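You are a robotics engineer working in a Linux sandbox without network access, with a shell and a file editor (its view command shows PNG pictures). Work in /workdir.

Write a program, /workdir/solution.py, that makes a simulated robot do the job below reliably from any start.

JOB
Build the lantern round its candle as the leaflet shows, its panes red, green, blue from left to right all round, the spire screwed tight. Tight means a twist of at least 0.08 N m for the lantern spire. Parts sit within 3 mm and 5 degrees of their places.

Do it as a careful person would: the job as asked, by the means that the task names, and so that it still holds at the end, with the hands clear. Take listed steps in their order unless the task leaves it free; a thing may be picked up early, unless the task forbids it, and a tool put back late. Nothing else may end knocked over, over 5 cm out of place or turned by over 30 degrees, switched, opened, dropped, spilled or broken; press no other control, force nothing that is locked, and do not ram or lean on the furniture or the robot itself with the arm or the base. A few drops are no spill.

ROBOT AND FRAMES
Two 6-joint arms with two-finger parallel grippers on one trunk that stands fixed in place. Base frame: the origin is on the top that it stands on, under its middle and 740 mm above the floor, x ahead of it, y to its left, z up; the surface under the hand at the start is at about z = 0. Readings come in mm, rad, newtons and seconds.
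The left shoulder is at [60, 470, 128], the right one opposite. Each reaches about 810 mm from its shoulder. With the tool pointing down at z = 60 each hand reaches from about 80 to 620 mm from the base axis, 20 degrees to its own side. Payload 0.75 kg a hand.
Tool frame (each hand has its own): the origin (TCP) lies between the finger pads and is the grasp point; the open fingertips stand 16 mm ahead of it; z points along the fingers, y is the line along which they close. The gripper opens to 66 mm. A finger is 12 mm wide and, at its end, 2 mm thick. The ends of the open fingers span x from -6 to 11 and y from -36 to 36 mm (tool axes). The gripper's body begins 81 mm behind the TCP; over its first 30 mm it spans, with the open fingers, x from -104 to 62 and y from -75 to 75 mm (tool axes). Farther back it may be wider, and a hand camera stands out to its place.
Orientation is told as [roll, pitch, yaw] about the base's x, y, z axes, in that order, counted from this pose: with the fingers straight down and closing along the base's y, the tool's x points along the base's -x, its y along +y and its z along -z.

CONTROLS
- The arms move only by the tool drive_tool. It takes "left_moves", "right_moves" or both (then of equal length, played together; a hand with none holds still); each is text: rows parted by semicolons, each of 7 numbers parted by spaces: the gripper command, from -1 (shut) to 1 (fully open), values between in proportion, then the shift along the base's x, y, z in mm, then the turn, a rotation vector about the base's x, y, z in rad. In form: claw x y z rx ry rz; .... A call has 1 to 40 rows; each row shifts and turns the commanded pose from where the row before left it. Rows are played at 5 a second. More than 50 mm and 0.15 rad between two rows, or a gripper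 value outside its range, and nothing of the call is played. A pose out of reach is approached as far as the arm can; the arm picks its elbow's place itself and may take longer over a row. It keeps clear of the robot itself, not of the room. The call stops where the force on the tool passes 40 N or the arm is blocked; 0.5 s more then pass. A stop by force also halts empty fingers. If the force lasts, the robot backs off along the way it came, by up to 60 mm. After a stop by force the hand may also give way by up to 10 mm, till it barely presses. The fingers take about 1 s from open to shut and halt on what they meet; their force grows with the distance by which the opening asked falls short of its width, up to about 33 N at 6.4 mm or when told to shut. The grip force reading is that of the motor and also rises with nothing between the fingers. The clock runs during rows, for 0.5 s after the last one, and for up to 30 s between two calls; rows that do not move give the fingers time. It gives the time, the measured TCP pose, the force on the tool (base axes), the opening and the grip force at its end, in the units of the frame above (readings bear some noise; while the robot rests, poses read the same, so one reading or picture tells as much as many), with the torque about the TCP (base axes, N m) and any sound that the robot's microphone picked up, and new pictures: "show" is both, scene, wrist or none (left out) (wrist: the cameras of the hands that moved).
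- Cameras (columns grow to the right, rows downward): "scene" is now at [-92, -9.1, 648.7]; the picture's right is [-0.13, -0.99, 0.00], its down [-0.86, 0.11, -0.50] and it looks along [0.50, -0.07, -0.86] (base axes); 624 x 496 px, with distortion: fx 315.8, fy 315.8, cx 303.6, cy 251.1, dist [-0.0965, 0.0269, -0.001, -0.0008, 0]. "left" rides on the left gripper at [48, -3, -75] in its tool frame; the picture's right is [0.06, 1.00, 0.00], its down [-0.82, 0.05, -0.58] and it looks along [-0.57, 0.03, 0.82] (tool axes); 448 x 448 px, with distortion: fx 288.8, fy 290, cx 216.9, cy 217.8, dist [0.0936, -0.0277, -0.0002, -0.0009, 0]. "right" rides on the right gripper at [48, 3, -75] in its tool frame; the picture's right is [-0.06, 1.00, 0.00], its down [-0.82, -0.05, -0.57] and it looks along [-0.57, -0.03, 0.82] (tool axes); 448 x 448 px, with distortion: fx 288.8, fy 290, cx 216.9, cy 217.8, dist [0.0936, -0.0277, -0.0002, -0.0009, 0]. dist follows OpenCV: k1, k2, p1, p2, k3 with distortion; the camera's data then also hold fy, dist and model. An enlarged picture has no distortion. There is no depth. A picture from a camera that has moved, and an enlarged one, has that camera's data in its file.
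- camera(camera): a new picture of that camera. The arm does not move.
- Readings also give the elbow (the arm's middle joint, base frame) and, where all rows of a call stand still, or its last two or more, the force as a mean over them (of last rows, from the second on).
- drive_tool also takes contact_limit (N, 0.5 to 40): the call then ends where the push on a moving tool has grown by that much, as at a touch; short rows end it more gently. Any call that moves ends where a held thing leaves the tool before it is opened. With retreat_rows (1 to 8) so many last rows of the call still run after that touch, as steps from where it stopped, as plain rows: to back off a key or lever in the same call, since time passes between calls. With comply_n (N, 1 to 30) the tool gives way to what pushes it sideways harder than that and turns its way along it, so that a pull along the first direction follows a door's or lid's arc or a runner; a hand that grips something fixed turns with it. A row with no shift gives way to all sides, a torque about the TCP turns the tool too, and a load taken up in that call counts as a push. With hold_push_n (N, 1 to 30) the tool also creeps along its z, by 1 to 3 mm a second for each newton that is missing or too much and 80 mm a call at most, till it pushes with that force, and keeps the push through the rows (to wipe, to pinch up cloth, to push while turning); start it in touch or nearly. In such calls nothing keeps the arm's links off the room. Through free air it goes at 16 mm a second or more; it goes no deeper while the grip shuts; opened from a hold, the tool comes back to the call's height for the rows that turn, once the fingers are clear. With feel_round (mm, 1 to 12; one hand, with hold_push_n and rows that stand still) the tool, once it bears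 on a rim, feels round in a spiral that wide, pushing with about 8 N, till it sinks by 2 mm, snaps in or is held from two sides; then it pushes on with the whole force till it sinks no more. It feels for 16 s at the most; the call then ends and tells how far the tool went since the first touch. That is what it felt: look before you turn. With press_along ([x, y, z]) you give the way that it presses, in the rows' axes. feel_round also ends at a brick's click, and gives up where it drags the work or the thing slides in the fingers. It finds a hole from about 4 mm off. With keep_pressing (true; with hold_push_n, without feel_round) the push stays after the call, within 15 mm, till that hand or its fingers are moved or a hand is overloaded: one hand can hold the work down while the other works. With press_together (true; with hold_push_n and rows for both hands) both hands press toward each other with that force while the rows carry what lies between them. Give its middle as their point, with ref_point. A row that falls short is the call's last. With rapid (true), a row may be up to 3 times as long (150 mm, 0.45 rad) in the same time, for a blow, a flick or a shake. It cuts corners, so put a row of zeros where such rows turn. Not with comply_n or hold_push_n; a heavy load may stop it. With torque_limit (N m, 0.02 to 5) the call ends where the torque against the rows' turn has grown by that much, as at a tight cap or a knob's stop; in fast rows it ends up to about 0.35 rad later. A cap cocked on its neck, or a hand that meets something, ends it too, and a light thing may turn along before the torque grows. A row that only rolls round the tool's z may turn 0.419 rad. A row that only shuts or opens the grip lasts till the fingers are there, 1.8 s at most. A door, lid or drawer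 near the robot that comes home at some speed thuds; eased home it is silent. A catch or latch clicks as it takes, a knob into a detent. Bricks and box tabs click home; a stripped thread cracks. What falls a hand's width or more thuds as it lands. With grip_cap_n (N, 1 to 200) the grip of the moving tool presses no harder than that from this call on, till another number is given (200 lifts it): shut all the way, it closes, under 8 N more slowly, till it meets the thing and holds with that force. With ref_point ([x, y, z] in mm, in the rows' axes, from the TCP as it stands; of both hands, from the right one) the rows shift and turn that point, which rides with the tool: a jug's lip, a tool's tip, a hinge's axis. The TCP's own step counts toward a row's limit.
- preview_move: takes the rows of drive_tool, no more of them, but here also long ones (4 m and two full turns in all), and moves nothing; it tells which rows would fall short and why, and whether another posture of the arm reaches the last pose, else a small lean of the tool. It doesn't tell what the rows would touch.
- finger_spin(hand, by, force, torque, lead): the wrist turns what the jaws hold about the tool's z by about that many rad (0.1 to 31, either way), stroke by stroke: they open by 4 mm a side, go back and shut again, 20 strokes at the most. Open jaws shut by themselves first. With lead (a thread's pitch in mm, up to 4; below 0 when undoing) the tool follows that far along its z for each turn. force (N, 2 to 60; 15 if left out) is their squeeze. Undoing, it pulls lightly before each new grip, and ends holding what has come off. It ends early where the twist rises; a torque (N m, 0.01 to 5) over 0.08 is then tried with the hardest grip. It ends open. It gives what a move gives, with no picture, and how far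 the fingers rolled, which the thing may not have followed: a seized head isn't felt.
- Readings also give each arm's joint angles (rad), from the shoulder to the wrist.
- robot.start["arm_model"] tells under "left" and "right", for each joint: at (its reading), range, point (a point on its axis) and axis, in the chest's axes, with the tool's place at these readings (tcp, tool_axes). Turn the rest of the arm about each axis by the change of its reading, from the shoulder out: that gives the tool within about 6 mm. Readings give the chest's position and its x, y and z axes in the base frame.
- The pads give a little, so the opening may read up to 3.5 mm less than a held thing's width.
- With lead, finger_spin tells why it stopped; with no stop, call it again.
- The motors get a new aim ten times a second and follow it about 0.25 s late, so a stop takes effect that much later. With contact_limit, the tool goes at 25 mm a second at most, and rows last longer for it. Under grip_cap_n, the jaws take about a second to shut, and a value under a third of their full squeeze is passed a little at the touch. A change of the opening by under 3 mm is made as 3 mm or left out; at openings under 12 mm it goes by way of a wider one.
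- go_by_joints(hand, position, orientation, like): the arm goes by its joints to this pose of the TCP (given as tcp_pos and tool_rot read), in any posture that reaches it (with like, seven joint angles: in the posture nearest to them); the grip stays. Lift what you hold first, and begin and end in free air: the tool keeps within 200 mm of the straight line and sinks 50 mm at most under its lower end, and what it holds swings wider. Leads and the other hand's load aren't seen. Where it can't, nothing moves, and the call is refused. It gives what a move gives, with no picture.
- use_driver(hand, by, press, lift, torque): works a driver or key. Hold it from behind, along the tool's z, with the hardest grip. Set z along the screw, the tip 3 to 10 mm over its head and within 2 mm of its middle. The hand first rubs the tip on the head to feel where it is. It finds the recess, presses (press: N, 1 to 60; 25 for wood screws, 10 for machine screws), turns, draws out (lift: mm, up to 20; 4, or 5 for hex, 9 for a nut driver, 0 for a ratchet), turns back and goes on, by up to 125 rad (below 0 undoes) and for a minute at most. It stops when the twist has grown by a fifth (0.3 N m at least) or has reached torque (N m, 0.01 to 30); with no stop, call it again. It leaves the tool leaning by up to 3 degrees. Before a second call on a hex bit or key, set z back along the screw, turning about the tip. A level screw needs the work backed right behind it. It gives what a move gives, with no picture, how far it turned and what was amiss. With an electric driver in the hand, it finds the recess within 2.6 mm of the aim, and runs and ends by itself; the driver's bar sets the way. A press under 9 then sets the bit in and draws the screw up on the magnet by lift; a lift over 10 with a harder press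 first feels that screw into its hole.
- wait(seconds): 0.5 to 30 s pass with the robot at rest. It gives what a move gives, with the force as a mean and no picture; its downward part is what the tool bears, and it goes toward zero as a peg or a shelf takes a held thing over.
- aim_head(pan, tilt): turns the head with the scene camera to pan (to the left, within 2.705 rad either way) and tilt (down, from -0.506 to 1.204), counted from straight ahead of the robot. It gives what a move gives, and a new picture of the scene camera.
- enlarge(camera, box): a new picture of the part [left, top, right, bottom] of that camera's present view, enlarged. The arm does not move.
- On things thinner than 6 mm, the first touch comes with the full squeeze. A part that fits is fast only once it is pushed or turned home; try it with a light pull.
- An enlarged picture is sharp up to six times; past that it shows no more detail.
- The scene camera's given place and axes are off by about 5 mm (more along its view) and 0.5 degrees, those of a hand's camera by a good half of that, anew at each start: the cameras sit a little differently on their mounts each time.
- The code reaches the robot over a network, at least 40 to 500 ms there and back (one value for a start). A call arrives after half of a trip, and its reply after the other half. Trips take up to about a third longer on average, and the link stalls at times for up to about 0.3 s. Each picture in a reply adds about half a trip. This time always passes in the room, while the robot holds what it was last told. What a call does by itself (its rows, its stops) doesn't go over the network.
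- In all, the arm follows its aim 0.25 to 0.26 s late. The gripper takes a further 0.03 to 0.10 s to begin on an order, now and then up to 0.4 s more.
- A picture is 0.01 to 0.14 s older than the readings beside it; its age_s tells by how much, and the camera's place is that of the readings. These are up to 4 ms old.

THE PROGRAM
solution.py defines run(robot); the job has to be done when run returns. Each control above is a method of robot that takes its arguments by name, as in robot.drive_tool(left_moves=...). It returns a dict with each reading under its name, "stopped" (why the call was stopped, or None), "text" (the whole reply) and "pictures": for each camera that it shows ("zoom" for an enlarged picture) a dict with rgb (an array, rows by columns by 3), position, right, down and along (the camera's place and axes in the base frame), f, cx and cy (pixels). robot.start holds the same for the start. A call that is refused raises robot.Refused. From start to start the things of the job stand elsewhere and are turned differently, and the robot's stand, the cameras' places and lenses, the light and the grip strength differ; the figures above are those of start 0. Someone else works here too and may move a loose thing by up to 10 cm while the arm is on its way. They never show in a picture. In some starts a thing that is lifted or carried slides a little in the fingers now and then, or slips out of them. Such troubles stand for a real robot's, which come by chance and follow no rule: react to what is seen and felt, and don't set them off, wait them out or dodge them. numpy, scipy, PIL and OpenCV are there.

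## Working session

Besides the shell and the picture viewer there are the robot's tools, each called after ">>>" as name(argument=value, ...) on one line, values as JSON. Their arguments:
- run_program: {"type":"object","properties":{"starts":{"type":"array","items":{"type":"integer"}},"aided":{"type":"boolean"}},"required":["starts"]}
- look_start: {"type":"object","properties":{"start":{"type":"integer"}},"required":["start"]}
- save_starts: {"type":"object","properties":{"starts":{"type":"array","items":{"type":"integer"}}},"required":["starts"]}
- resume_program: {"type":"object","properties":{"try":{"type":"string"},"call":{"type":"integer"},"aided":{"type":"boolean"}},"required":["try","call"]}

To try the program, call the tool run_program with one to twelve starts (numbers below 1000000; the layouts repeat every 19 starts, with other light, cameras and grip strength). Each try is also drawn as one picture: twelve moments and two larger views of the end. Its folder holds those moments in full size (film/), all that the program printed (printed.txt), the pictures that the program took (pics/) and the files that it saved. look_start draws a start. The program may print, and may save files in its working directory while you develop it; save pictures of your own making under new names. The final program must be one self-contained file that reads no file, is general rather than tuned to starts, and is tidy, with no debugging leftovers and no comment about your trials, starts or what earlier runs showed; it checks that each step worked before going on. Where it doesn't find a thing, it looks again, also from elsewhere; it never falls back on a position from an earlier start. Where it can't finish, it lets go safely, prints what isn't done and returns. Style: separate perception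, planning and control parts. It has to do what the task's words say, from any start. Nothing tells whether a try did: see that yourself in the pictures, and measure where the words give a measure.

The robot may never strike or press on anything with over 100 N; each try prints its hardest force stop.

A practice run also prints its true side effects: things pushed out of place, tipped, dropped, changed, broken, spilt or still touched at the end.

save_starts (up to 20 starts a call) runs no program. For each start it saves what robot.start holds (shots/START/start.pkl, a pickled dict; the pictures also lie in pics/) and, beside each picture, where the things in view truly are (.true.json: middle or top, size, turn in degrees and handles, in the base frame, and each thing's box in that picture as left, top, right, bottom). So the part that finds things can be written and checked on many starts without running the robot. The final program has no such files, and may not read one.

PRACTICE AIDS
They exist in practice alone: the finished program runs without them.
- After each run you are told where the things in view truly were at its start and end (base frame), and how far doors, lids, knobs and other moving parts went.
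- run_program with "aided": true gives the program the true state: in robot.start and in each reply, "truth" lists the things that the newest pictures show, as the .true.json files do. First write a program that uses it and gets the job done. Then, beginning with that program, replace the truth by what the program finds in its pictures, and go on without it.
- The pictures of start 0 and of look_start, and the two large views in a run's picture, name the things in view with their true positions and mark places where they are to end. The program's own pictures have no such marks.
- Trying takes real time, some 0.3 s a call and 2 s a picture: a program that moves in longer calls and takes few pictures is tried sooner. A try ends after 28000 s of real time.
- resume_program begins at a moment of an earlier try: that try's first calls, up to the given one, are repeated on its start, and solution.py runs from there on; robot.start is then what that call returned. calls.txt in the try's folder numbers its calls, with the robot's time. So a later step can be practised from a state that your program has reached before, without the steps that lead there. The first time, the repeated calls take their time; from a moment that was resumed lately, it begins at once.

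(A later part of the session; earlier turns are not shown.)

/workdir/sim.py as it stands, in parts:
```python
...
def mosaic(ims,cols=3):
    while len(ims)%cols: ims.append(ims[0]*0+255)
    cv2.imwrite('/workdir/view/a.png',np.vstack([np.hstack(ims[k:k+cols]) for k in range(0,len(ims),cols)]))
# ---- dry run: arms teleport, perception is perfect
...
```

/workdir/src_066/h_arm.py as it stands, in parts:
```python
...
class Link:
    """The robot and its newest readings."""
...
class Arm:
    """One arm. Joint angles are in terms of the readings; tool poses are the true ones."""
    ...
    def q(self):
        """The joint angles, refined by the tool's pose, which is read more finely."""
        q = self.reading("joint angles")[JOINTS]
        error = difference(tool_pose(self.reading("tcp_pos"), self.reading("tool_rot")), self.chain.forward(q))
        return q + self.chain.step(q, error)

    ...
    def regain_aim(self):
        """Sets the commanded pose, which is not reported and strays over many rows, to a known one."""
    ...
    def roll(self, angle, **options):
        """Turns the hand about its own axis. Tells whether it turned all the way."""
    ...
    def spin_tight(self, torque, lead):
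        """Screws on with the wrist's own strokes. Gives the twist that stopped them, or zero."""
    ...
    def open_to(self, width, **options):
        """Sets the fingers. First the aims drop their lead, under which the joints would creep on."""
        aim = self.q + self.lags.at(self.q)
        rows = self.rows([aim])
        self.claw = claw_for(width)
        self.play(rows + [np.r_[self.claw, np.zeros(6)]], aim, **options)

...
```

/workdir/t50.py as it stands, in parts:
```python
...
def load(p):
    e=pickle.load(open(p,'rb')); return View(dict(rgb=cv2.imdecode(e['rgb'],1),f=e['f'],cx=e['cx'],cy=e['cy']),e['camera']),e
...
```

View /workdir/runs/068_start1002/film.png

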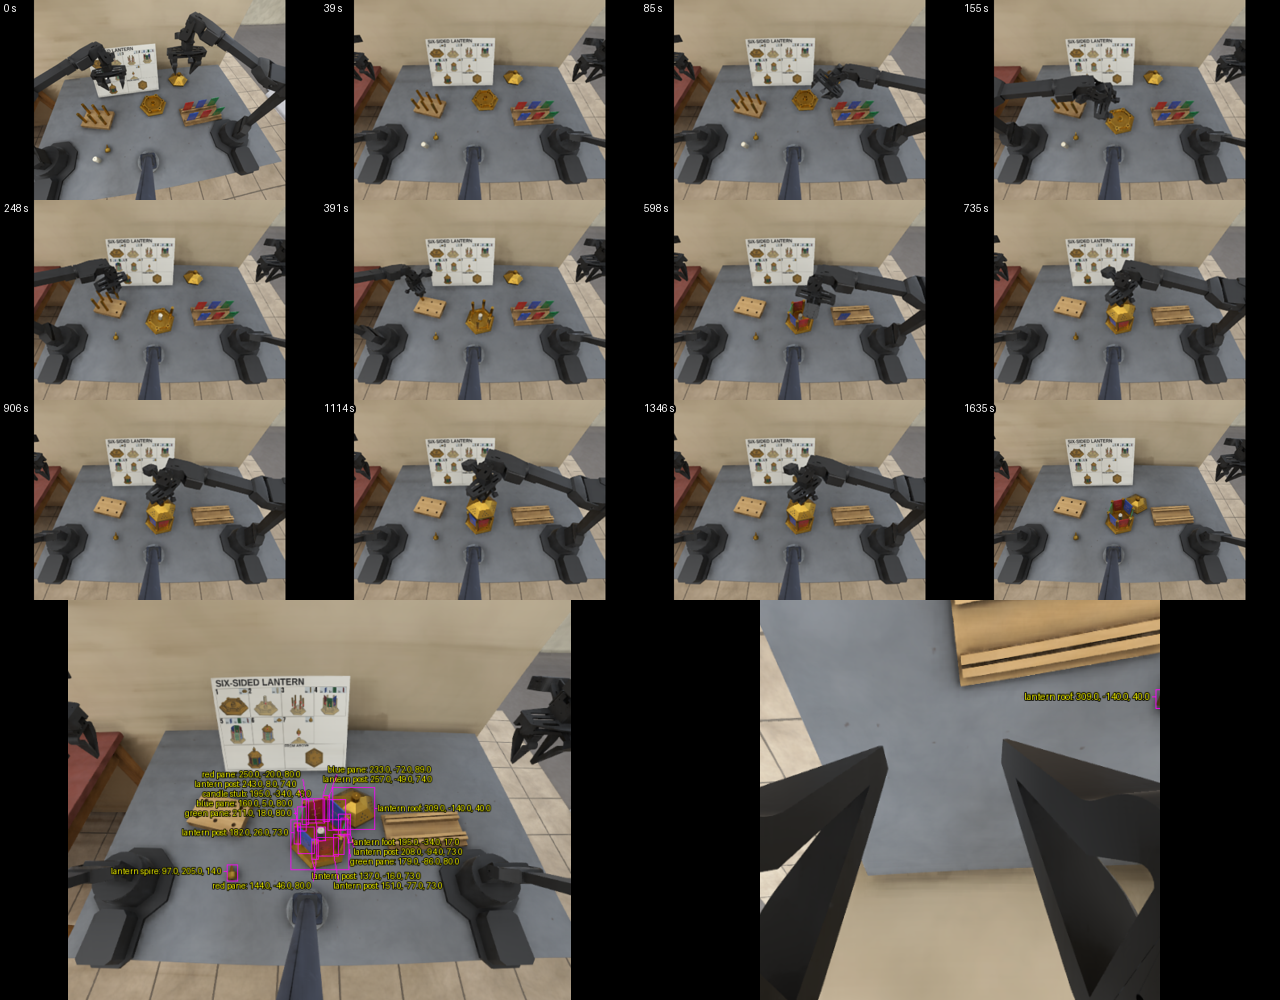

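```bash
cd /workdir && ls runs/068_start1002/pics | grep png | wc -l; ls runs/068_start1002/pics | grep png | sed -n 100,135p | tr '\n' ' '; awk '$2>560 && $2<720' runs/068_start1002/calls.txt | awk '{printf "%s:%s:%s ", $1,$2,substr($4,1,2)}'; ls runs/068_start1002/pics | grep json | sed -n 110p | xargs -I{} cat runs/068_start1002/pics/{} | head -c 900
```

```text
194
364_zoom.png 365_zoom.png 370_scene.png 371_zoom.png 374_zoom.png 380_zoom.png 387_zoom.png 394_zoom.png 401_zoom.png 408_zoom.png 417_zoom.png 424_zoom.png 430_zoom.png 439_zoom.png 443_zoom.png 446_zoom.png 452_zoom.png 458_zoom.png 466_zoom.png 472_zoom.png 479_zoom.png 485_zoom.png 492_zoom.png 499_zoom.png 507_zoom.png 513_zoom.png 520_zoom.png 526_zoom.png 532_zoom.png 538_zoom.png 545_zoom.png 551_zoom.png 559_zoom.png 565_zoom.png 571_zoom.png 578_zoom.png 273:560.9:dr 274:561.2:en 275:565.1:dr 276:566.5:dr 277:568.6:dr 278:568.9:en 279:570.6:go 280:575.0:dr 281:575.3:en 282:578.7:dr 283:580.3:dr 284:582.6:dr 285:583.7:go 286:588.0:dr 287:588.3:en 288:589.1:en 289:591.6:dr 290:593.0:dr 291:594.5:dr 292:595.9:dr 293:598.1:dr 294:599.8:dr 295:600.1:en 296:604.0:dr 297:605.4:dr 298:607.5:dr 299:607.8:en 300:609.5:go 301:613.0:dr 302:613.3:en 303:616.7:dr 304:618.3:dr 305:620.5:dr 306:621.7:go 307:625.1:dr 308:625.5:en 309:626.4:en 310:629.0:dr 311:630.4:dr 312:632.7:dr 313:634.3:dr 314:634.6:en 315:638.9:dr 316:640.7:dr 317:642.1:dr 318:644.2:dr 319:644.6:en 320:646.2:go 321:650.2:dr 322:650.6:en 323:651.2:en 324:653.0:dr 325:654.5:dr 326:655.6:go 327:659.5:dr 328:660.8:ai 329:663.9:en 330:665.7:go 331:669.5:dr 332:669.9:en 333:673.0:dr 334:674.6:dr 335:676.6:dr 336:677.9:go 337:683.0:dr 338:683.3:en 339:686.4:dr 340:687.6:dr 341:689.6:dr 342:691.5:dr 343:692.6:go 344:694.2:dr 345:694.6:en 346:697.5:dr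 347:699.8:dr 348:701.6:dr 349:702.7:go 350:704.3:dr 351:704.6:en 352:707.4:dr 353:708.7:dr 354:710.7:dr 355:712.5:dr 356:713.7:go 357:715.3:dr 358:715.6:en 359:718.6:dr {"position": [150.3, -64.1, 297.6], "right": [-0.6395, 0.7687, 0.0064], "down": [0.5568, 0.4575, 0.6932], "along": [0.53, 0.447, -0.7207], "f": 329.8, "cx": 236.9, "cy": 253.6, "age_s": 0.046}
```

```bash
cd /workdir && ls runs/068_start1002/pics | grep png | sed -n 58,100p | tr '\n' ' '; cat > mo.py <<'E'
"""dev: mosaic of a run's pictures: mo.py RUN n..."""
import sys,glob,cv2,numpy as np
d='runs/'+sys.argv[1]+'/pics/'; ims=[]
S=int(sys.argv[2])
for n in sys.argv[3:]:
    f=glob.glob(d+'%03d_*.png'%int(n))[0]; im=cv2.imread(f); k=S/max(im.shape[:2]); im=cv2.resize(im,None,fx=k,fy=k,interpolation=cv2.INTER_AREA)
    c=np.zeros((S,S,3),np.uint8); c[:im.shape[0],:im.shape[1]]=im[:S,:S]; cv2.putText(c,n,(4,16),0,0.55,(0,255,255),1); ims.append(c)
W=max(1,1300//S)
while len(ims)%W and len(ims)>W: ims.append(np.zeros((S,S,3),np.uint8))
cv2.imwrite('view/a.png',np.vstack([np.hstack(ims[i:i+W]) for i in range(0,len(ims),W)]))
E
```

```text
191_zoom.png 195_zoom.png 199_zoom.png 205_zoom.png 206_zoom.png 211_zoom.png 215_zoom.png 218_zoom.png 225_zoom.png 226_zoom.png 230_zoom.png 235_zoom.png 240_zoom.png 247_zoom.png 248_zoom.png 252_zoom.png 256_zoom.png 260_zoom.png 266_zoom.png 267_zoom.png 273_zoom.png 277_zoom.png 280_zoom.png 287_zoom.png 288_zoom.png 292_zoom.png 296_zoom.png 299_zoom.png 306_zoom.png 307_zoom.png 313_zoom.png 318_zoom.png 321_zoom.png 327_zoom.png 328_zoom.png 336_zoom.png 340_zoom.png 343_zoom.png 349_zoom.png 350_zoom.png 356_zoom.png 361_zoom.png 364_zoom.png 
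```

```bash
cd /workdir && python mo.py 068_start1002 325 266 267 273 277 287 288 292 296 306 307 313 318 327 328 336 340
```

```text
(no output)
```

View /workdir/view/a.png

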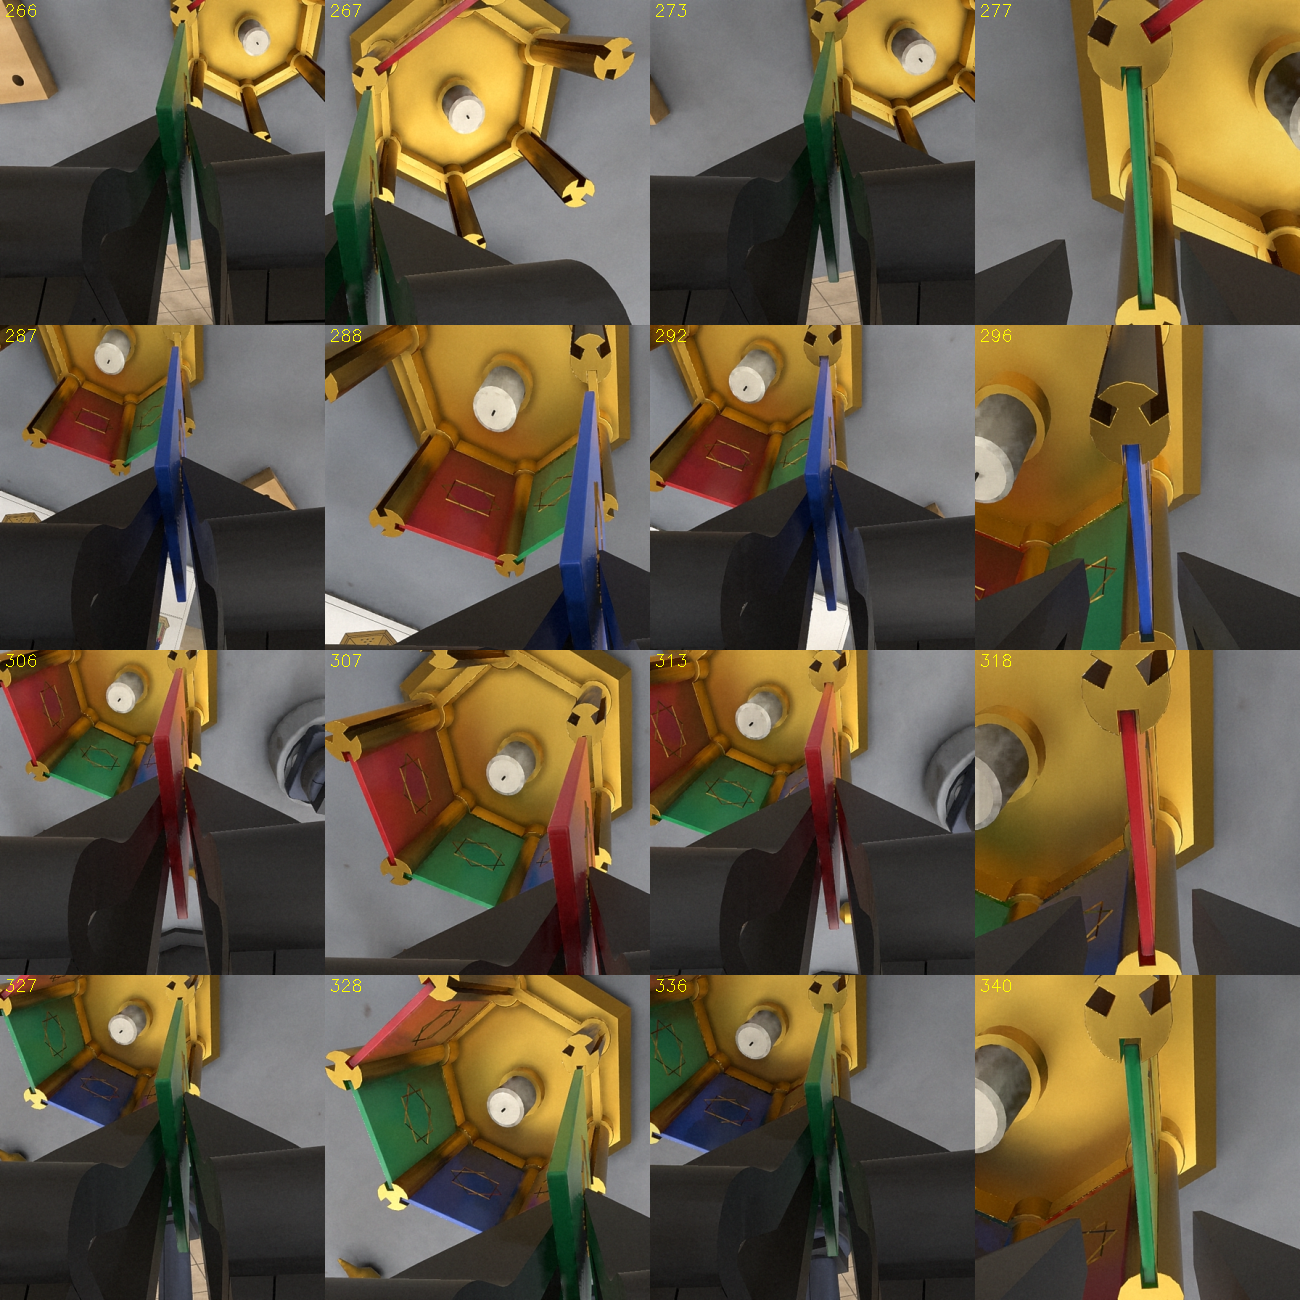

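```bash
cd /workdir && python mo.py 068_start1002 430 349 350 356 361 364 365
```

```text
(no output)
```

View /workdir/view/a.png

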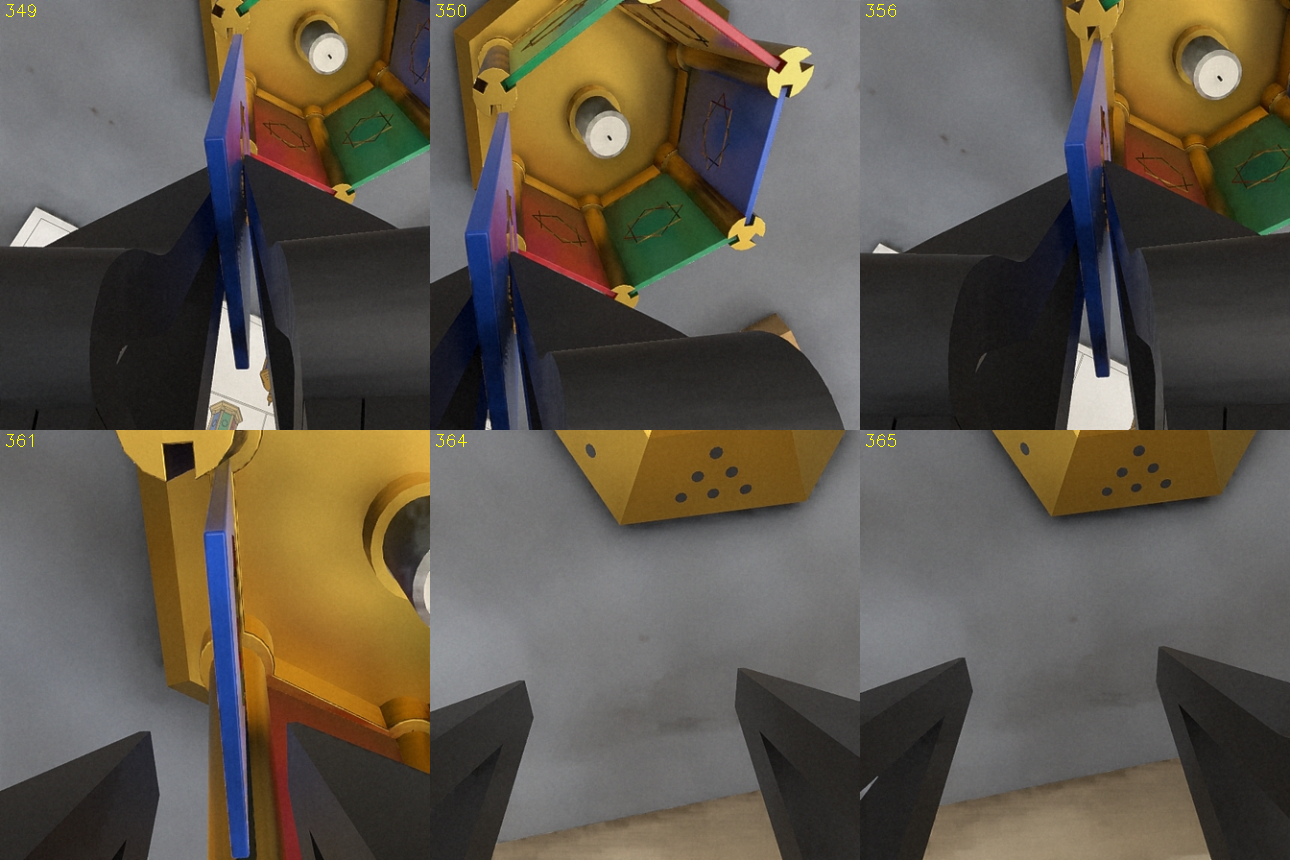

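View /workdir/runs/068_start1006/film.png

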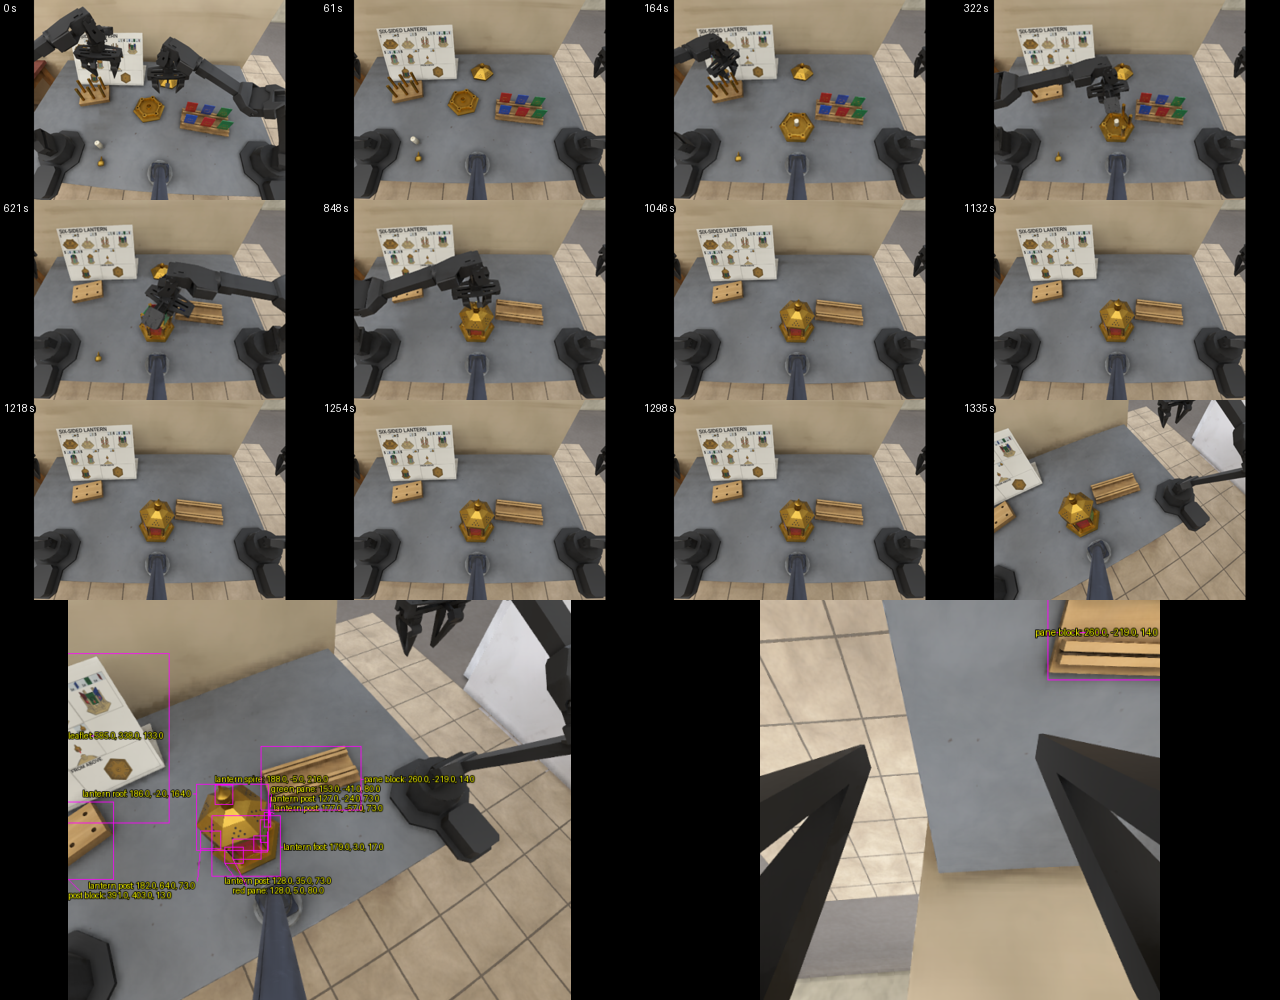

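```bash
cd /workdir && ls runs/068_start1006/pics | grep png | sed -n 96,175p | sed 's/.png//' | tr '\n' ' '; awk '$2>620 && $2<900' runs/068_start1006/calls.txt | awk '{printf "%s:%d:%s ", $1,$2,substr($4,1,2)}'
```

```text
328_zoom 334_zoom 335_zoom 340_zoom 344_zoom 347_zoom 353_zoom 354_zoom 359_zoom 363_zoom 366_zoom 372_zoom 381_zoom 388_zoom 396_zoom 401_zoom 405_zoom 410_zoom 416_zoom 421_zoom 424_zoom 430_zoom 431_zoom 434_zoom 438_zoom 444_zoom 445_zoom 450_zoom 451_zoom 457_zoom 458_zoom 463_zoom 464_zoom 471_zoom 472_zoom 477_zoom 478_zoom 483_zoom 484_zoom 490_zoom 491_zoom 498_zoom 499_zoom 506_zoom 507_zoom 512_zoom 513_zoom 516_zoom 517_zoom 522_scene 523_zoom 524_zoom 525_zoom 526_zoom 527_scene 528_zoom 529_zoom 530_zoom 531_zoom 532_scene 533_zoom 534_zoom 535_zoom 538_scene 539_zoom 540_zoom 541_zoom 542_scene 543_zoom 544_zoom 545_zoom 546_zoom 547_scene 548_zoom 549_zoom 550_zoom 551_zoom 554_scene 555_zoom 556_zoom 296:620:dr 297:622:dr 298:624:dr 299:624:en 300:628:dr 301:630:dr 302:632:dr 303:632:en 304:634:go 305:637:dr 306:637:en 307:641:dr 308:642:dr 309:645:dr 310:646:go 311:649:dr 312:650:en 313:651:en 314:653:dr 315:655:dr 316:657:dr 317:657:en 318:662:dr 319:663:dr 320:665:dr 321:666:en 322:667:go 323:671:dr 324:671:en 325:674:dr 326:676:dr 327:678:dr 328:679:go 329:685:dr 330:685:en 331:688:dr 332:689:dr 333:691:dr 334:693:dr 335:695:dr 336:696:go 337:698:dr 338:698:en 339:701:dr 340:702:dr 341:704:dr 342:706:dr 343:707:go 344:709:dr 345:709:en 346:712:dr 347:713:dr 348:715:dr 349:717:dr 350:719:dr 351:720:go 352:721:dr 353:722:en 354:724:dr 355:725:dr 356:728:dr 357:728:en 358:730:dr 359:732:dr 360:734:dr 361:734:en 362:735:go 363:740:dr 364:743:go 365:746:dr 366:747:en 367:750:dr 368:752:dr 369:754:dr 370:755:go 371:761:dr 372:761:en 373:764:dr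 374:766:dr 375:767:dr 376:768:en 377:770:go 378:773:dr 379:774:en 380:777:dr 381:778:dr 382:780:dr 383:782:go 384:786:dr 385:787:en 386:787:en 387:790:dr 388:792:dr 389:793:en 390:794:dr 391:795:dr 392:796:dr 393:797:en 394:798:dr 395:801:dr 396:802:dr 397:805:dr 398:806:en 399:806:en 400:809:dr 401:811:dr 402:813:dr 403:815:dr 404:816:en 405:816:en 406:818:dr 407:820:dr 408:823:dr 409:824:dr 410:827:dr 411:827:en 412:828:en 413:830:dr 414:833:dr 415:834:dr 416:837:dr 417:837:en 418:838:en 419:839:dr 420:841:dr 421:844:dr 422:845:dr 423:848:dr 424:848:en 425:849:en 426:851:dr 427:854:dr 428:855:dr 429:858:dr 430:858:en 431:859:en 432:861:dr 433:864:dr 434:865:dr 435:868:dr 436:868:en 437:869:en 438:870:dr 439:880:fi 440:881:go 441:883:dr 442:886:dr 443:886:en 444:887:en 445:889:dr 
```

```bash
cd /workdir && python mo.py 068_start1006 260 405 410 434 438 444 450 457 463 471 477 483 490 498 499 506 507 512 513 516 517;  awk '$2>886 && $2<960' runs/068_start1006/calls.txt | awk '{printf "%s:%d:%s ", $1,$2,substr($4,1,2)}'
```

```text
442:886:dr 443:886:en 444:887:en 445:889:dr 446:922:fi 447:923:go 448:925:dr 449:927:dr 450:927:en 451:928:en 452:931:dr 
```

View /workdir/view/a.png

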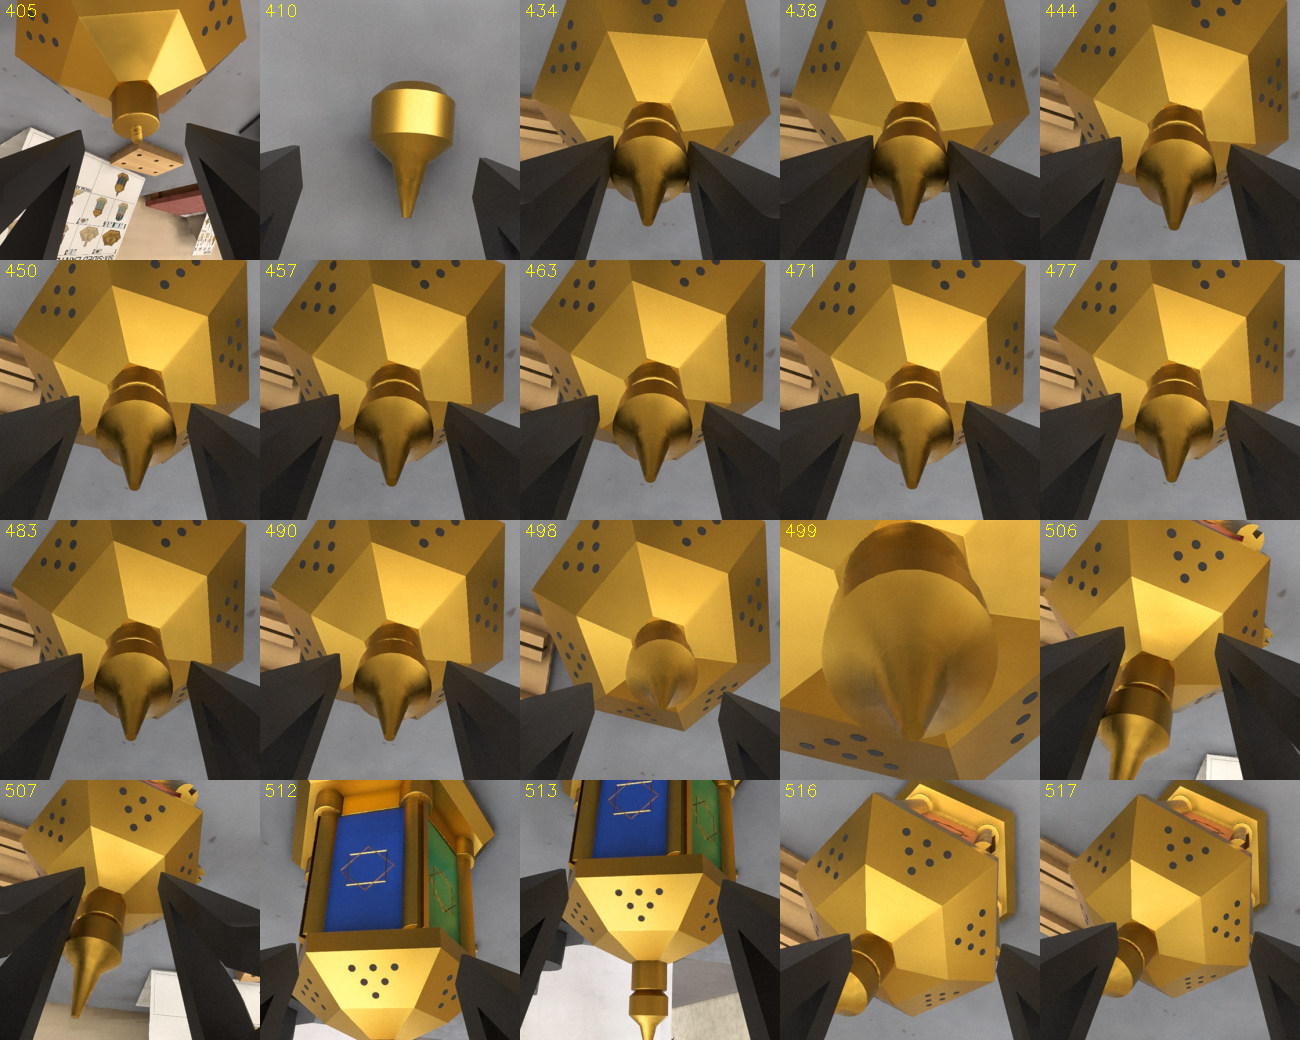

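```bash
cd /workdir && cat src/h_arm.py | sed -n 1,265p
```

```text
from g_kin import *
from f_survey import *
from devhooks import *  # dev
# =============================================================================
# Control: moving one arm
# =============================================================================

FULL_OPENING = 66.0
CAMERA_MOUNTS = {"left": pose((47.86, -2.63, -74.92), rotation((-0.4903, -0.4616, 1.4599))),
                 "right": pose((47.65, 2.9, -75.71), rotation((-0.4692, -0.498, 1.5744)))}
ROW_SHIFT, ROW_TURN, ROW_ROLL, ROWS_PER_CALL = 49.0, 0.148, 0.35, 40


def claw_for(width):
    return 2 * min(width, FULL_OPENING) / FULL_OPENING - 1


class Link:
    """The robot and its newest readings."""

    def __init__(self, robot):
        self.robot = robot
        self.readings = dict(robot.start)

    def call(self, name, **arguments):
        try:
            reply = getattr(self.robot, name)(**arguments)
        except self.robot.Refused as refusal:
            raise Trouble(f"{name} was refused: {refusal}")
        self.readings.update(reply)
        return reply

    def picture(self, camera, box=None):
        if box is None:
            return self.call("camera", camera=camera)["pictures"][camera]
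        return self.call("enlarge", camera=camera, box=[int(round(v)) for v in box])["pictures"]["zoom"]


class Head:
    def __init__(self, link):
        self.link = link
        self.lens = link.readings["pictures"]["scene"]
        self.grey = USUAL_GREY

    def aim(self, pan, tilt):
        self.lens = self.link.call("aim_head", pan=pan, tilt=tilt)["pictures"]["scene"]
        self.grey = table_colour(View(self.lens))

    def look(self, points=None, border=0.0):
        """The picture taken when the head was aimed, or a new one enlarged round the given points."""
        if points is None:
            return View(self.lens, grey=self.grey)
        box = frame(self.lens, reported_camera(self.lens), points, border)
        return View(self.link.picture("scene", box), grey=self.grey)


def eased(length, fastest, slowest):
    """The fractions of a way that are done after each row, with gentle steps at both ends."""
    first, last = [], []
    step = slowest
    while sum(first) + sum(last) < length:
        last.append(step)
        if sum(first) + sum(last) < length:
            first.append(min(fastest, 2 * step))
        step = min(fastest, 2 * step)
    steps = np.array(first + last[::-1] or [1.0])
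    return np.cumsum(steps) / steps.sum()


class Lags:
    """How far friction and weight keep each joint behind its aim; learned from where the joints come to rest."""

    USUAL = 1e-3 * np.array([[-0.7, 2.2, 0, 0, 1.4], [3.5, 2.7, -21.2, 13.7, 0.3], [0.3, 5.0, -12.2, 0, 7.0],
                             [0, 2.1, 0, 0, 1.3], [0.4, 1.8, -14.1, 0, 4.5], [0, 2.6, 0, 0, 2.0]])

    def __init__(self, chain):
        self.chain = chain
        self.weights = self.USUAL.copy()
        self.doubts = np.tile(0.1 * np.eye(5), (6, 1, 1))

    def terms(self, q, sense, pace):
        """For each joint: one, the way it turns (-1, 0 or 1), the lever of the hand's weight, and their products."""
        tool, points, axes = self.chain.frames(q)
        lever = np.cross(apply(tool, (-10, 0, -90)) - points, axes)[:, 2] / 400
        return np.stack(np.broadcast_arrays(1.0, sense, lever, sense * lever, sense * pace), 1)

    def at(self, q, sense=0.0, pace=0.0):
        return (self.weights * self.terms(q, sense, pace)).sum(1)

    def learn(self, q, sense, pace, errors, joints):
        for joint, terms in zip(joints, self.terms(q, sense, pace)[joints]):
            self.doubts[joint] += np.diag([0.003, 0.003, 0, 0, 0])
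            along = self.doubts[joint] @ terms
            gain = along / (terms @ along + 1)
            self.weights[joint] += gain * np.clip(errors[joint], -0.012, 0.012)
            self.doubts[joint] -= np.outer(gain, along)


class Arm:
    """One arm. Joint angles are in terms of the readings; tool poses are the true ones."""

    def __init__(self, link, side):
        self.link, self.side = link, side
        self.chain = Chain(link.readings, side)
        self.lens = link.readings["pictures"][side]
        self.offsets = np.zeros(6)
        self.mount, self.grey = CAMERA_MOUNTS[side], USUAL_GREY
        self.lags = Lags(self.chain)
        self.claw = 1.0
        self.aim = None

    def reading(self, name):
        return np.array(self.link.readings[f"{self.side}_{name}"], float)

    @property
    def q(self):
        """The joint angles, refined by the tool's pose, which is read more finely."""
        q = self.reading("joint angles")[JOINTS]
        error = difference(tool_pose(self.reading("tcp_pos"), self.reading("tool_rot")), self.chain.forward(q))
        return q + self.chain.step(q, error)

    @property
    def width(self):
        return float(self.reading("width"))

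    @property
    def pose(self):
        return self.tool_at(self.q)

    def tool_at(self, q):
        return self.chain.forward(q + self.offsets)

    def distance(self, where):
        """How far the origin of a pose is from the shoulder."""
        return np.linalg.norm(where[:3, 3] - self.chain.shoulder)

    def joints_for(self, tool):
        q = self.chain.solve(tool)
        if q is None:
            raise Trouble(f"the {self.side} arm cannot reach a pose")
        q += self.chain.step(q, difference(tool, self.chain.forward(q)))
        return q - self.offsets

    def regain_aim(self):
        """Sets the commanded pose, which is not reported and strays over many rows, to a known one."""
        aim = self.q + self.lags.at(self.q)
        goal = self.chain.forward(aim)
        angles = Rotation.from_matrix(goal[:3, :3] @ FINGERS_DOWN).as_euler("xyz")
        self.link.call("go_by_joints", hand=self.side, position=goal[:3, 3].tolist(), orientation=angles.tolist(),
                       like=np.insert(aim, 2, 0.0).tolist())
        self.aim = aim

    def rows(self, aims):
        """The rows that take the commanded pose through these joint aims."""
        if self.aim is None:
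            self.regain_aim()
        rows = []
        for before, aim in zip([self.aim, *aims], aims):
            step = difference(self.chain.forward(aim), self.chain.forward(before))
            count = 1 + int(max(np.linalg.norm(step[:3]) / ROW_SHIFT, np.linalg.norm(step[3:]) / ROW_TURN))
            rows += [np.r_[self.claw, step / count]] * count
        return rows

    def play(self, rows, aim, **options):
        """Sends rows that end at this joint aim. Tells whether all of them were played."""
        self.aim = None
        for k in range(0, len(rows), ROWS_PER_CALL):
            moves = ";".join(" ".join(f"{v:.6f}" for v in row) for row in rows[k:k + ROWS_PER_CALL])
            reply = self.link.call("drive_tool", **{f"{self.side}_moves": moves}, **options)
            play_log(self, aim, reply)  # dev
            if reply["stopped"] or "reach" in reply["text"]:
                return False
        self.aim = aim
        return True

    def follow(self, path, free=True, **options):
        """Takes the joints through the path, one entry a row. Tells whether all of it was played."""
        if self.aim is None:
            self.regain_aim()
        path = np.vstack([self.q, path])
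        steps = np.diff(path, axis=0)
        moving = np.ptp(path, axis=0) > 0.0012
        pace = np.minimum(np.abs(steps[-3:].sum(0)) / 0.1, 1.0)
        sense, aims = np.zeros(6), []
        for q, step in zip(path, np.vstack([steps, np.zeros(6)])):
            sense = np.where(moving & (np.abs(step) > 1e-4), np.sign(step), sense)
            aims.append(q + self.lags.at(q, sense, pace))
        played = self.play(self.rows(aims), aims[-1], **options)
        lag_log(self, path, aims, sense, free and played)  # dev
        if played and free:
            turned = np.minimum(path[-1] * sense, self.q * sense) - (path[-7:] * sense).min(0) > 0.004
            self.lags.learn(path[-1], sense, pace, path[-1] - self.q, np.flatnonzero(turned))
        return played

    def line(self, goal, point=(0, 0, 0), fastest=30.0, slowest=3.0, start=None):
        """The joint path on which a point of the tool goes straight to where it is at the goal."""
        start = (self.pose if start is None else start) @ pose(point)
        step = difference(goal @ pose(point), start)
        path = np.array([self.joints_for(nudged(start, done * step) @ inverse(pose(point)))
                         for done in eased(np.linalg.norm(step * LEVER), fastest, slowest)])
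        return np.unwrap(np.vstack([self.q, path]), axis=0)[1:]

    def arrive(self, path):
        """Follows a path through free air and checks that the arm got to its end."""
        if not self.follow(path) or np.abs(self.q - path[-1]).max() > 0.06:
            raise Trouble(f"the {self.side} arm was held up ({self.link.readings['stopped']})")

    def move(self, goal, **pace):
        self.arrive(self.line(goal, **pace))

    def travel(self, q, goal):
        """How far the tool goes on the straight way in joint space, with turns counted as shifts."""
        samples = [self.chain.forward(q + s * (goal - q)) for s in np.linspace(0, 1, 7)]
        steps = np.array([difference(b, a) for a, b in zip(samples, samples[1:])])
        return 6 * max(np.linalg.norm(steps[:, :3], axis=1).max(), 310 * np.linalg.norm(steps[:, 3:], axis=1).max())

    def swing(self, corners):
        """Goes straight in joint space to each of the given postures in turn."""
        self.regain_aim()
        legs = zip([self.q, *corners], corners)
        self.arrive(np.vstack([a + eased(self.travel(a, b), 43.0, 6.0 if b is corners[-1] else 15.0)[:, None] * (b - a)
                               for a, b in legs]))

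    def lift_by_shoulder(self, height):
        """Raises the hand by at least a small height, whatever it carries."""
        start = self.pose[2, 3]
        self.follow([self.q - 0.003 * np.eye(6)[1]], free=False)
        for _ in range(8):
            if self.aim is not None and self.pose[2, 3] < start + height:
                aim = self.aim - 0.005 * np.eye(6)[1]
                self.play(self.rows([aim]), aim)
        return self.pose[2, 3] - start

    def roll(self, angle, **options):
        """Turns the hand about its own axis. Tells whether it turned all the way."""
        if self.aim is None:
            self.regain_aim()
        count = 1 + int(abs(angle) / ROW_ROLL)
        change = angle * self.chain.roll_sense
        row = np.r_[self.claw, 0, 0, 0, self.chain.frames(self.aim)[2][5] * change / count]
        return self.play([row] * count, self.aim + change * np.eye(6)[5], **options)

    def spin_tight(self, torque, lead):
        """Screws on with the wrist's own strokes. Gives the twist that stopped them, or zero."""
        reply = self.link.call("finger_spin", hand=self.side, by=4.0, torque=torque, lead=lead)
        self.aim, self.claw = None, 1.0
        log("finger_spin", reply["fingers rolled"], reply["strokes"], reply.get("sound"))  # dev
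        reason = reply["stopped"] or ""
        twist = re.search(r"(\d+\.\d+) N m", reason)
        return float(twist.group(1)) if twist else torque * ("torque asked for" in reason)

    def open_to(self, width, **options):
        """Sets the fingers. First the aims drop their lead, under which the joints would creep on."""
        aim = self.q + self.lags.at(self.q)
        rows = self.rows([aim])
        self.claw = claw_for(width)
        self.play(rows + [np.r_[self.claw, np.zeros(6)]], aim, **options)

    def look(self, points=None, border=0.0):
        """A picture from the hand's camera, enlarged round the given points and a border in mm."""
        camera = self.pose @ self.mount
        return View(self.link.picture(self.side, frame(self.lens, camera, points, border)), camera, self.grey)

    def fingers(self, margin=1.0):
        return gripper_shape(self.width), self.pose, margin
```

```bash
cd /workdir && cp solution.py sol_068.py && cat > solution.py <<'E'
import numpy as np
def tr(r):
    for t in r.get('truth',[]):
        n=t.get('name')
        if n and any(k in n for k in ('roof','spire','foot')): print('   ',{k:v for k,v in t.items() if k in('name','middle','turn','turned','tilt','turn_deg')})
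def run(robot):
    s=robot.start
    print({k:s[k] for k in s if k.startswith('left')})
    r=robot.camera(camera='scene'); print(r['truth'][0] if r.get('truth') else r.keys()); tr(r)
    for i in range(2):
        r=robot.finger_spin(hand='left',by=4.0,torque=0.18,lead=1.0)
        print(r['text'][:900]); tr(robot.camera(camera='scene')); robot.camera(camera='left')
        break
E
grep -h finger_spin runs/06[0-1]*/log.txt | cut -c1-90 | head -20
```

```text
 875.2 c420 finger_spin 4.00 2 None
 900.6 c427 finger_spin 0.66 2 None
 877.3 c474 finger_spin 2.72 3 None
 732.2 c405 finger_spin 4.00 2 None
 756.5 c412 finger_spin 1.47 3 None
 773.4 c422 finger_spin 4.00 2 None
 794.2 c428 finger_spin 0.14 2 None
 898.7 c469 finger_spin 2.43 3 None
 811.7 c419 finger_spin 4.00 2 None
 853.7 c425 finger_spin 1.50 3 None
 785.0 c407 finger_spin 2.74 3 None
 783.9 c430 finger_spin 1.61 3 None
 780.1 c423 STOPPED finger_spin it turns too hard, or the strokes slip, at about 0.12 N m
 800.0 c423 finger_spin 2.39 3 None
 748.0 c427 finger_spin 1.61 3 None
 933.9 c475 finger_spin 3.00 3 None
```

>>> resume_program(try="068_start1006", call=438, aided=true)

```text
start 1006: the program ran to its end; ended at 882 s after 4 calls; force stops 0; side effects: none; picture: runs/069_start1006/film.png
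truly, at the start (base frame, mm): lantern foot middle [324.0, 76.0, 17.0], turned -106.0 degrees; candle stub middle [99.0, 285.0, 30.0], turned 98.0 degrees; lantern post middle [347.0, 454.0, 66.0], turned 15.0 degrees; lantern post middle [362.0, 396.0, 66.0], turned 15.0 degrees; lantern post middle [377.0, 337.0, 66.0], turned 15.0 degrees; lantern post middle [405.0, 469.0, 66.0], turned 15.0 degrees; lantern post middle [420.0, 411.0, 66.0], turned 15.0 degrees; lantern post middle [435.0, 353.0, 66.0], turned 15.0 degrees; red pane middle [227.0, -214.0, 57.0], turned -98.0 degrees; green pane middle [284.0, -305.0, 57.0], turned -98.0 degrees; blue pane middle [239.0, -133.0, 57.0], turned -98.0 degrees; red pane middle [308.0, -143.0, 57.0], turned -98.0 degrees; green pane middle [215.0, -295.0, 57.0], turned -98.0 degrees; blue pane middle [296.0, -224.0, 57.0], turned -98.0 degrees; lantern roof middle [545.0, -31.0, 40.0], turned 46.0 degrees; lantern spire middle [32.0, 262.0, 14.0], turned -170.0 degrees
truly, at the end (base frame, mm): lantern foot middle [179.0, 3.0, 17.0], turned -122.0 degrees; lantern post middle [129.0, 35.0, 73.0], turned -92.0 degrees; lantern post middle [177.0, -56.0, 73.0], turned -92.0 degrees; lantern post middle [126.0, -25.0, 73.0], turned -32.0 degrees; red pane middle [128.0, 5.0, 80.0], turned 88.0 degrees; green pane middle [151.0, -40.0, 80.0], turned -33.0 degrees; lantern roof middle [179.0, 3.0, 160.0], turned 54.0 degrees; lantern spire middle [179.0, 3.0, 212.0], turned 168.0 degrees; pane block middle [260.0, -219.0, 14.0], turned -98.0 degrees
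{'left_tcp_pos': [175.5, 5.8, 214.9], 'left_tool_rot': [-0.007, 0.054, 0.188], 'left_force': [2.1, -3.5, 2.7], 'left_wrist_torque': [0.15, 0.1, 0.0], 'left_width': 40.5, 'left_grip_force': 0.0, 'left_joint angles': [1.304, 0.435, 0.0, 1.005, 0.056, 1.698, 1.499], 'left_elbow': [107.1, 296.1, 375.1], "left joints allow a turn about the tool's z of": [4.538, -1.571]}
{'name': 'lantern foot', 'centre': [179.0, 3.0, 17.0], 'size': [152.0, 176.0, 33.0], 'yaw': -122.0, 'tilt': 0, 'foot_top_z': [0.0, 33.0]}
    {'name': 'lantern foot', 'tilt': 0}
    {'name': 'lantern roof', 'tilt': 0}
    {'name': 'lantern spire', 'tilt': 0}
time_s: 880.5
left_tcp_pos: [176.0, 7.3, 214.7]
left_tool_rot: [0.046, -0.033, 2.471]
left_force: [0.8, -0.7, -0.5]
left_mean force: [0.24, -0.86, -0.13]
left_wrist_torque: [0.13, 0.01, 0.02]
left_width: 44.1
left_grip_force: 0.1
left_joint angles: [1.302, 0.433, 0.0, 1.009, 0.056, 1.7, -2.503]
left_elbow: [107.8, 297.1, 375.0]
right_tcp_pos: [259.5, -467.4, 303.6]
right_tool_rot: [0.023, -0.028, -0.064]
right_force: [-0.5, -0.4, -1.0]
right_mean force: [0.16, 0.16, 0.01]
right_wrist_torque: [0.01, -0.03, -0.01]
right_width: 45.9
right_grip_force: 0.0
right_joint angles: [-0.007, -0.51, 0.0, 1.796, 0.021, 1.826, 0.061]
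right_elbow: [-33.9, -468.9, 419.2]
chest position: [0.1, -0.1, 128.0]
chest axes: [[1.0, 0.0, 0.0], [0.0, 1.0, 0.0], [0.0, 0.0, 1.0]]
head pan, tilt: [0.002, 1.002]
fingers rolled: 3.997
strokes: 2
    {'name': 'lantern foot', 'tilt': 0}
    {'name': 'lantern roof', 'tilt': 0}
    {'name': 'lantern spire', 'tilt': 0}
```

```bash
cd /workdir/runs/068_start1006/pics && for n in 483 490 498 499 506 507; do cat ${n}_zoom.json | cut -c1-200; echo; done; sed -n 436,452p ../calls.txt
```

```text
{"position": [132.5, -3.8, 292.1], "right": [-0.2512, 0.9679, -0.0016], "down": [0.8209, 0.2139, 0.5294], "along": [0.5128, 0.1317, -0.8484], "f": 424.9, "cx": 243.4, "cy": 326.7, "age_s": 0.089}

{"position": [132.2, -3.3, 291.7], "right": [-0.2392, 0.971, -0.0093], "down": [0.8227, 0.2079, 0.529], "along": [0.5156, 0.1188, -0.8486], "f": 424.7, "cx": 237.9, "cy": 326.5, "age_s": 0.104}

{"position": [134.0, -7.3, 327.5], "right": [-0.2359, 0.9715, 0.0209], "down": [0.8251, 0.1889, 0.5325], "along": [0.5134, 0.1428, -0.8462], "f": 518.2, "cx": 247.5, "cy": 398.5, "age_s": 0.088}

{"position": [134.0, -7.2, 327.5], "right": [-0.2359, 0.9715, 0.0209], "down": [0.8251, 0.1889, 0.5326], "along": [0.5134, 0.1429, -0.8462], "f": 1263.2, "cx": 232.1, "cy": 555.5, "age_s": 0.113}

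{"position": [129.5, -3.6, 272.5], "right": [-0.2371, 0.9713, -0.015], "down": [0.8165, 0.2076, 0.5389], "along": [0.5265, 0.1155, -0.8423], "f": 372.9, "cx": 232.9, "cy": 268.6, "age_s": 0.104}

{"position": [129.5, -3.6, 272.6], "right": [-0.2374, 0.9713, -0.0153], "down": [0.8164, 0.208, 0.5388], "along": [0.5265, 0.1154, -0.8423], "f": 301.3, "cx": 216.9, "cy": 218.1, "age_s": 0.106}

436 868.5 s enlarge
437 869.1 s enlarge
438 870.8 s drive_tool
439 880.3 s finger_spin
440 881.4 s go_by_joints
441 883.3 s drive_tool
442 886.6 s drive_tool
443 886.9 s enlarge
444 887.5 s enlarge
445 889.1 s drive_tool
446 922.7 s finger_spin
447 923.8 s go_by_joints
448 925.4 s drive_tool
449 927.2 s drive_tool
450 927.5 s enlarge
451 928.2 s enlarge
452 931.1 s drive_tool
```

```bash
cd /workdir && cat > solution.py <<'E'
import sys; sys.path[:0]=['/workdir','/workdir/src']
from m_job import *
def run(robot):
    link=Link(robot); 
    if 'left' not in link.readings.get('pictures',{}): link.readings['pictures']={'left':robot.camera(camera='left')['pictures']['left']}
    import pickle
    link.readings.setdefault('arm_model',pickle.load(open('/workdir/shots/200/start.pkl','rb'))['arm_model'])
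    arm=Arm(link,'left')
    def p(n): print(n,link.readings['left_tcp_pos'],link.readings['left_joint angles'],link.readings.get('stopped'),None if arm.aim is None else np.round(arm.aim,3), [l for l in link.readings['text'].split('\n') if not l.startswith(('left_','right_','chest','head','time'))])
    arm.spin_tight(0.18,1.0); p('spin')
    arm.regain_aim(); p('regain')
    arm.open_to(40,grip_cap_n=200); p('open')
    arm.roll(-1.5-arm.q[5]*arm.chain.roll_sense); p('roll')
E
cat src/g_kin.py | sed -n 1,76p
```

```text
from a_geometry import *
# =============================================================================
# Control: the arms' kinematics
# =============================================================================

JOINTS = [0, 1, 3, 4, 5, 6]
LEVER = np.array([1, 1, 1, 200, 200, 200.0])


def tool_pose(position, angles):
    return pose(position, Rotation.from_euler("xyz", angles).as_matrix() @ FINGERS_DOWN)


class Chain:
    """The six joints of one arm: waist, shoulder, elbow and a wrist whose three axes meet."""

    def __init__(self, start, side):
        model = start["arm_model"][side]
        chest = pose(start["chest position"], np.array(start["chest axes"], float).T)
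        self.limits = np.array(model["range"])[JOINTS]
        self.points = apply(chest, np.array(model["point"])[JOINTS])
        self.axes = unit(np.array(model["axis"])[JOINTS]) @ chest[:3, :3].T
        self.tool = chest @ pose(model["tcp"], Rotation.from_matrix(np.array(model["tool_axes"]).T).as_matrix())
        self.tool, self.points, self.axes = self.frames(-np.array(model["at"])[JOINTS])
        self.shoulder = self.points[1]
        self.wrist_in_tool = apply(inverse(self.tool), self.points[4])

    @property
    def roll_sense(self):
        """Whether the last joint turns with the tool's z axis (1) or against it (-1)."""
        return np.sign(self.axes[5] @ self.tool[:3, 2])

    def frames(self, q):
        """The tool's pose, and a point on the axis and the axis of each joint."""
        moved = np.eye(4)
        points, axes = [], []
        for point, axis, angle in zip(self.points, self.axes, q):
            points.append(apply(moved, point))
            axes.append(moved[:3, :3] @ axis)
            about = rotation(axis * angle)
            moved = moved @ pose(point - about @ point, about)
        return moved @ self.tool, np.array(points), np.array(axes)

    def forward(self, q):
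        return self.frames(q)[0]

    def jacobian(self, q):
        tool, points, axes = self.frames(q)
        return np.vstack([np.cross(axes, tool[:3, 3] - points).T, axes.T])

    def step(self, q, error):
        """The change of the joint angles that moves the tool by a small error."""
        jacobian = self.jacobian(q) * LEVER[:, None]
        return np.linalg.solve(jacobian.T @ jacobian + np.eye(6), jacobian.T @ (error * LEVER))

    def stretch(self, tool):
        """How far the wrist is from the shoulder."""
        return np.linalg.norm(apply(tool, self.wrist_in_tool) - self.shoulder)

    def solve(self, tool):
        """The joint angles for a pose, with the elbow up and the wrist bent forward; or None."""
        upper, fore = self.points[2] - self.shoulder, self.points[4] - self.points[2]
        wrist = apply(tool, self.wrist_in_tool) - self.shoulder
        a, b, c = np.linalg.norm([upper, fore, wrist], axis=1)
        if not abs(a - b) < c < a + b:
            return None
        upper_rise = np.arctan2(wrist[2], np.hypot(*wrist[:2])) + np.arccos((a * a + c * c - b * b) / (2 * a * c))
        fore_rise = upper_rise - np.arccos((c * c - a * a - b * b) / (2 * a * b))
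        q0 = heading(wrist) * np.sign(self.axes[0][2])
        q1 = np.arctan2(upper[2], upper[0]) - upper_rise
        q2 = np.arctan2(fore[2], fore[0]) - fore_rise - q1
        frame = np.c_[self.axes[3], self.axes[4], np.cross(self.axes[3], self.axes[4])]
        forearm = rotation(self.axes[0] * q0) @ rotation(self.axes[1] * (q1 + q2))
        m = frame.T @ forearm.T @ tool[:3, :3] @ self.tool[:3, :3].T @ frame
        return np.array([q0, q1, q2, np.arctan2(m[1, 0], -m[2, 0]),
                         np.arccos(np.clip(m[0, 0], -1, 1)), np.arctan2(m[0, 1], m[0, 2])])
```

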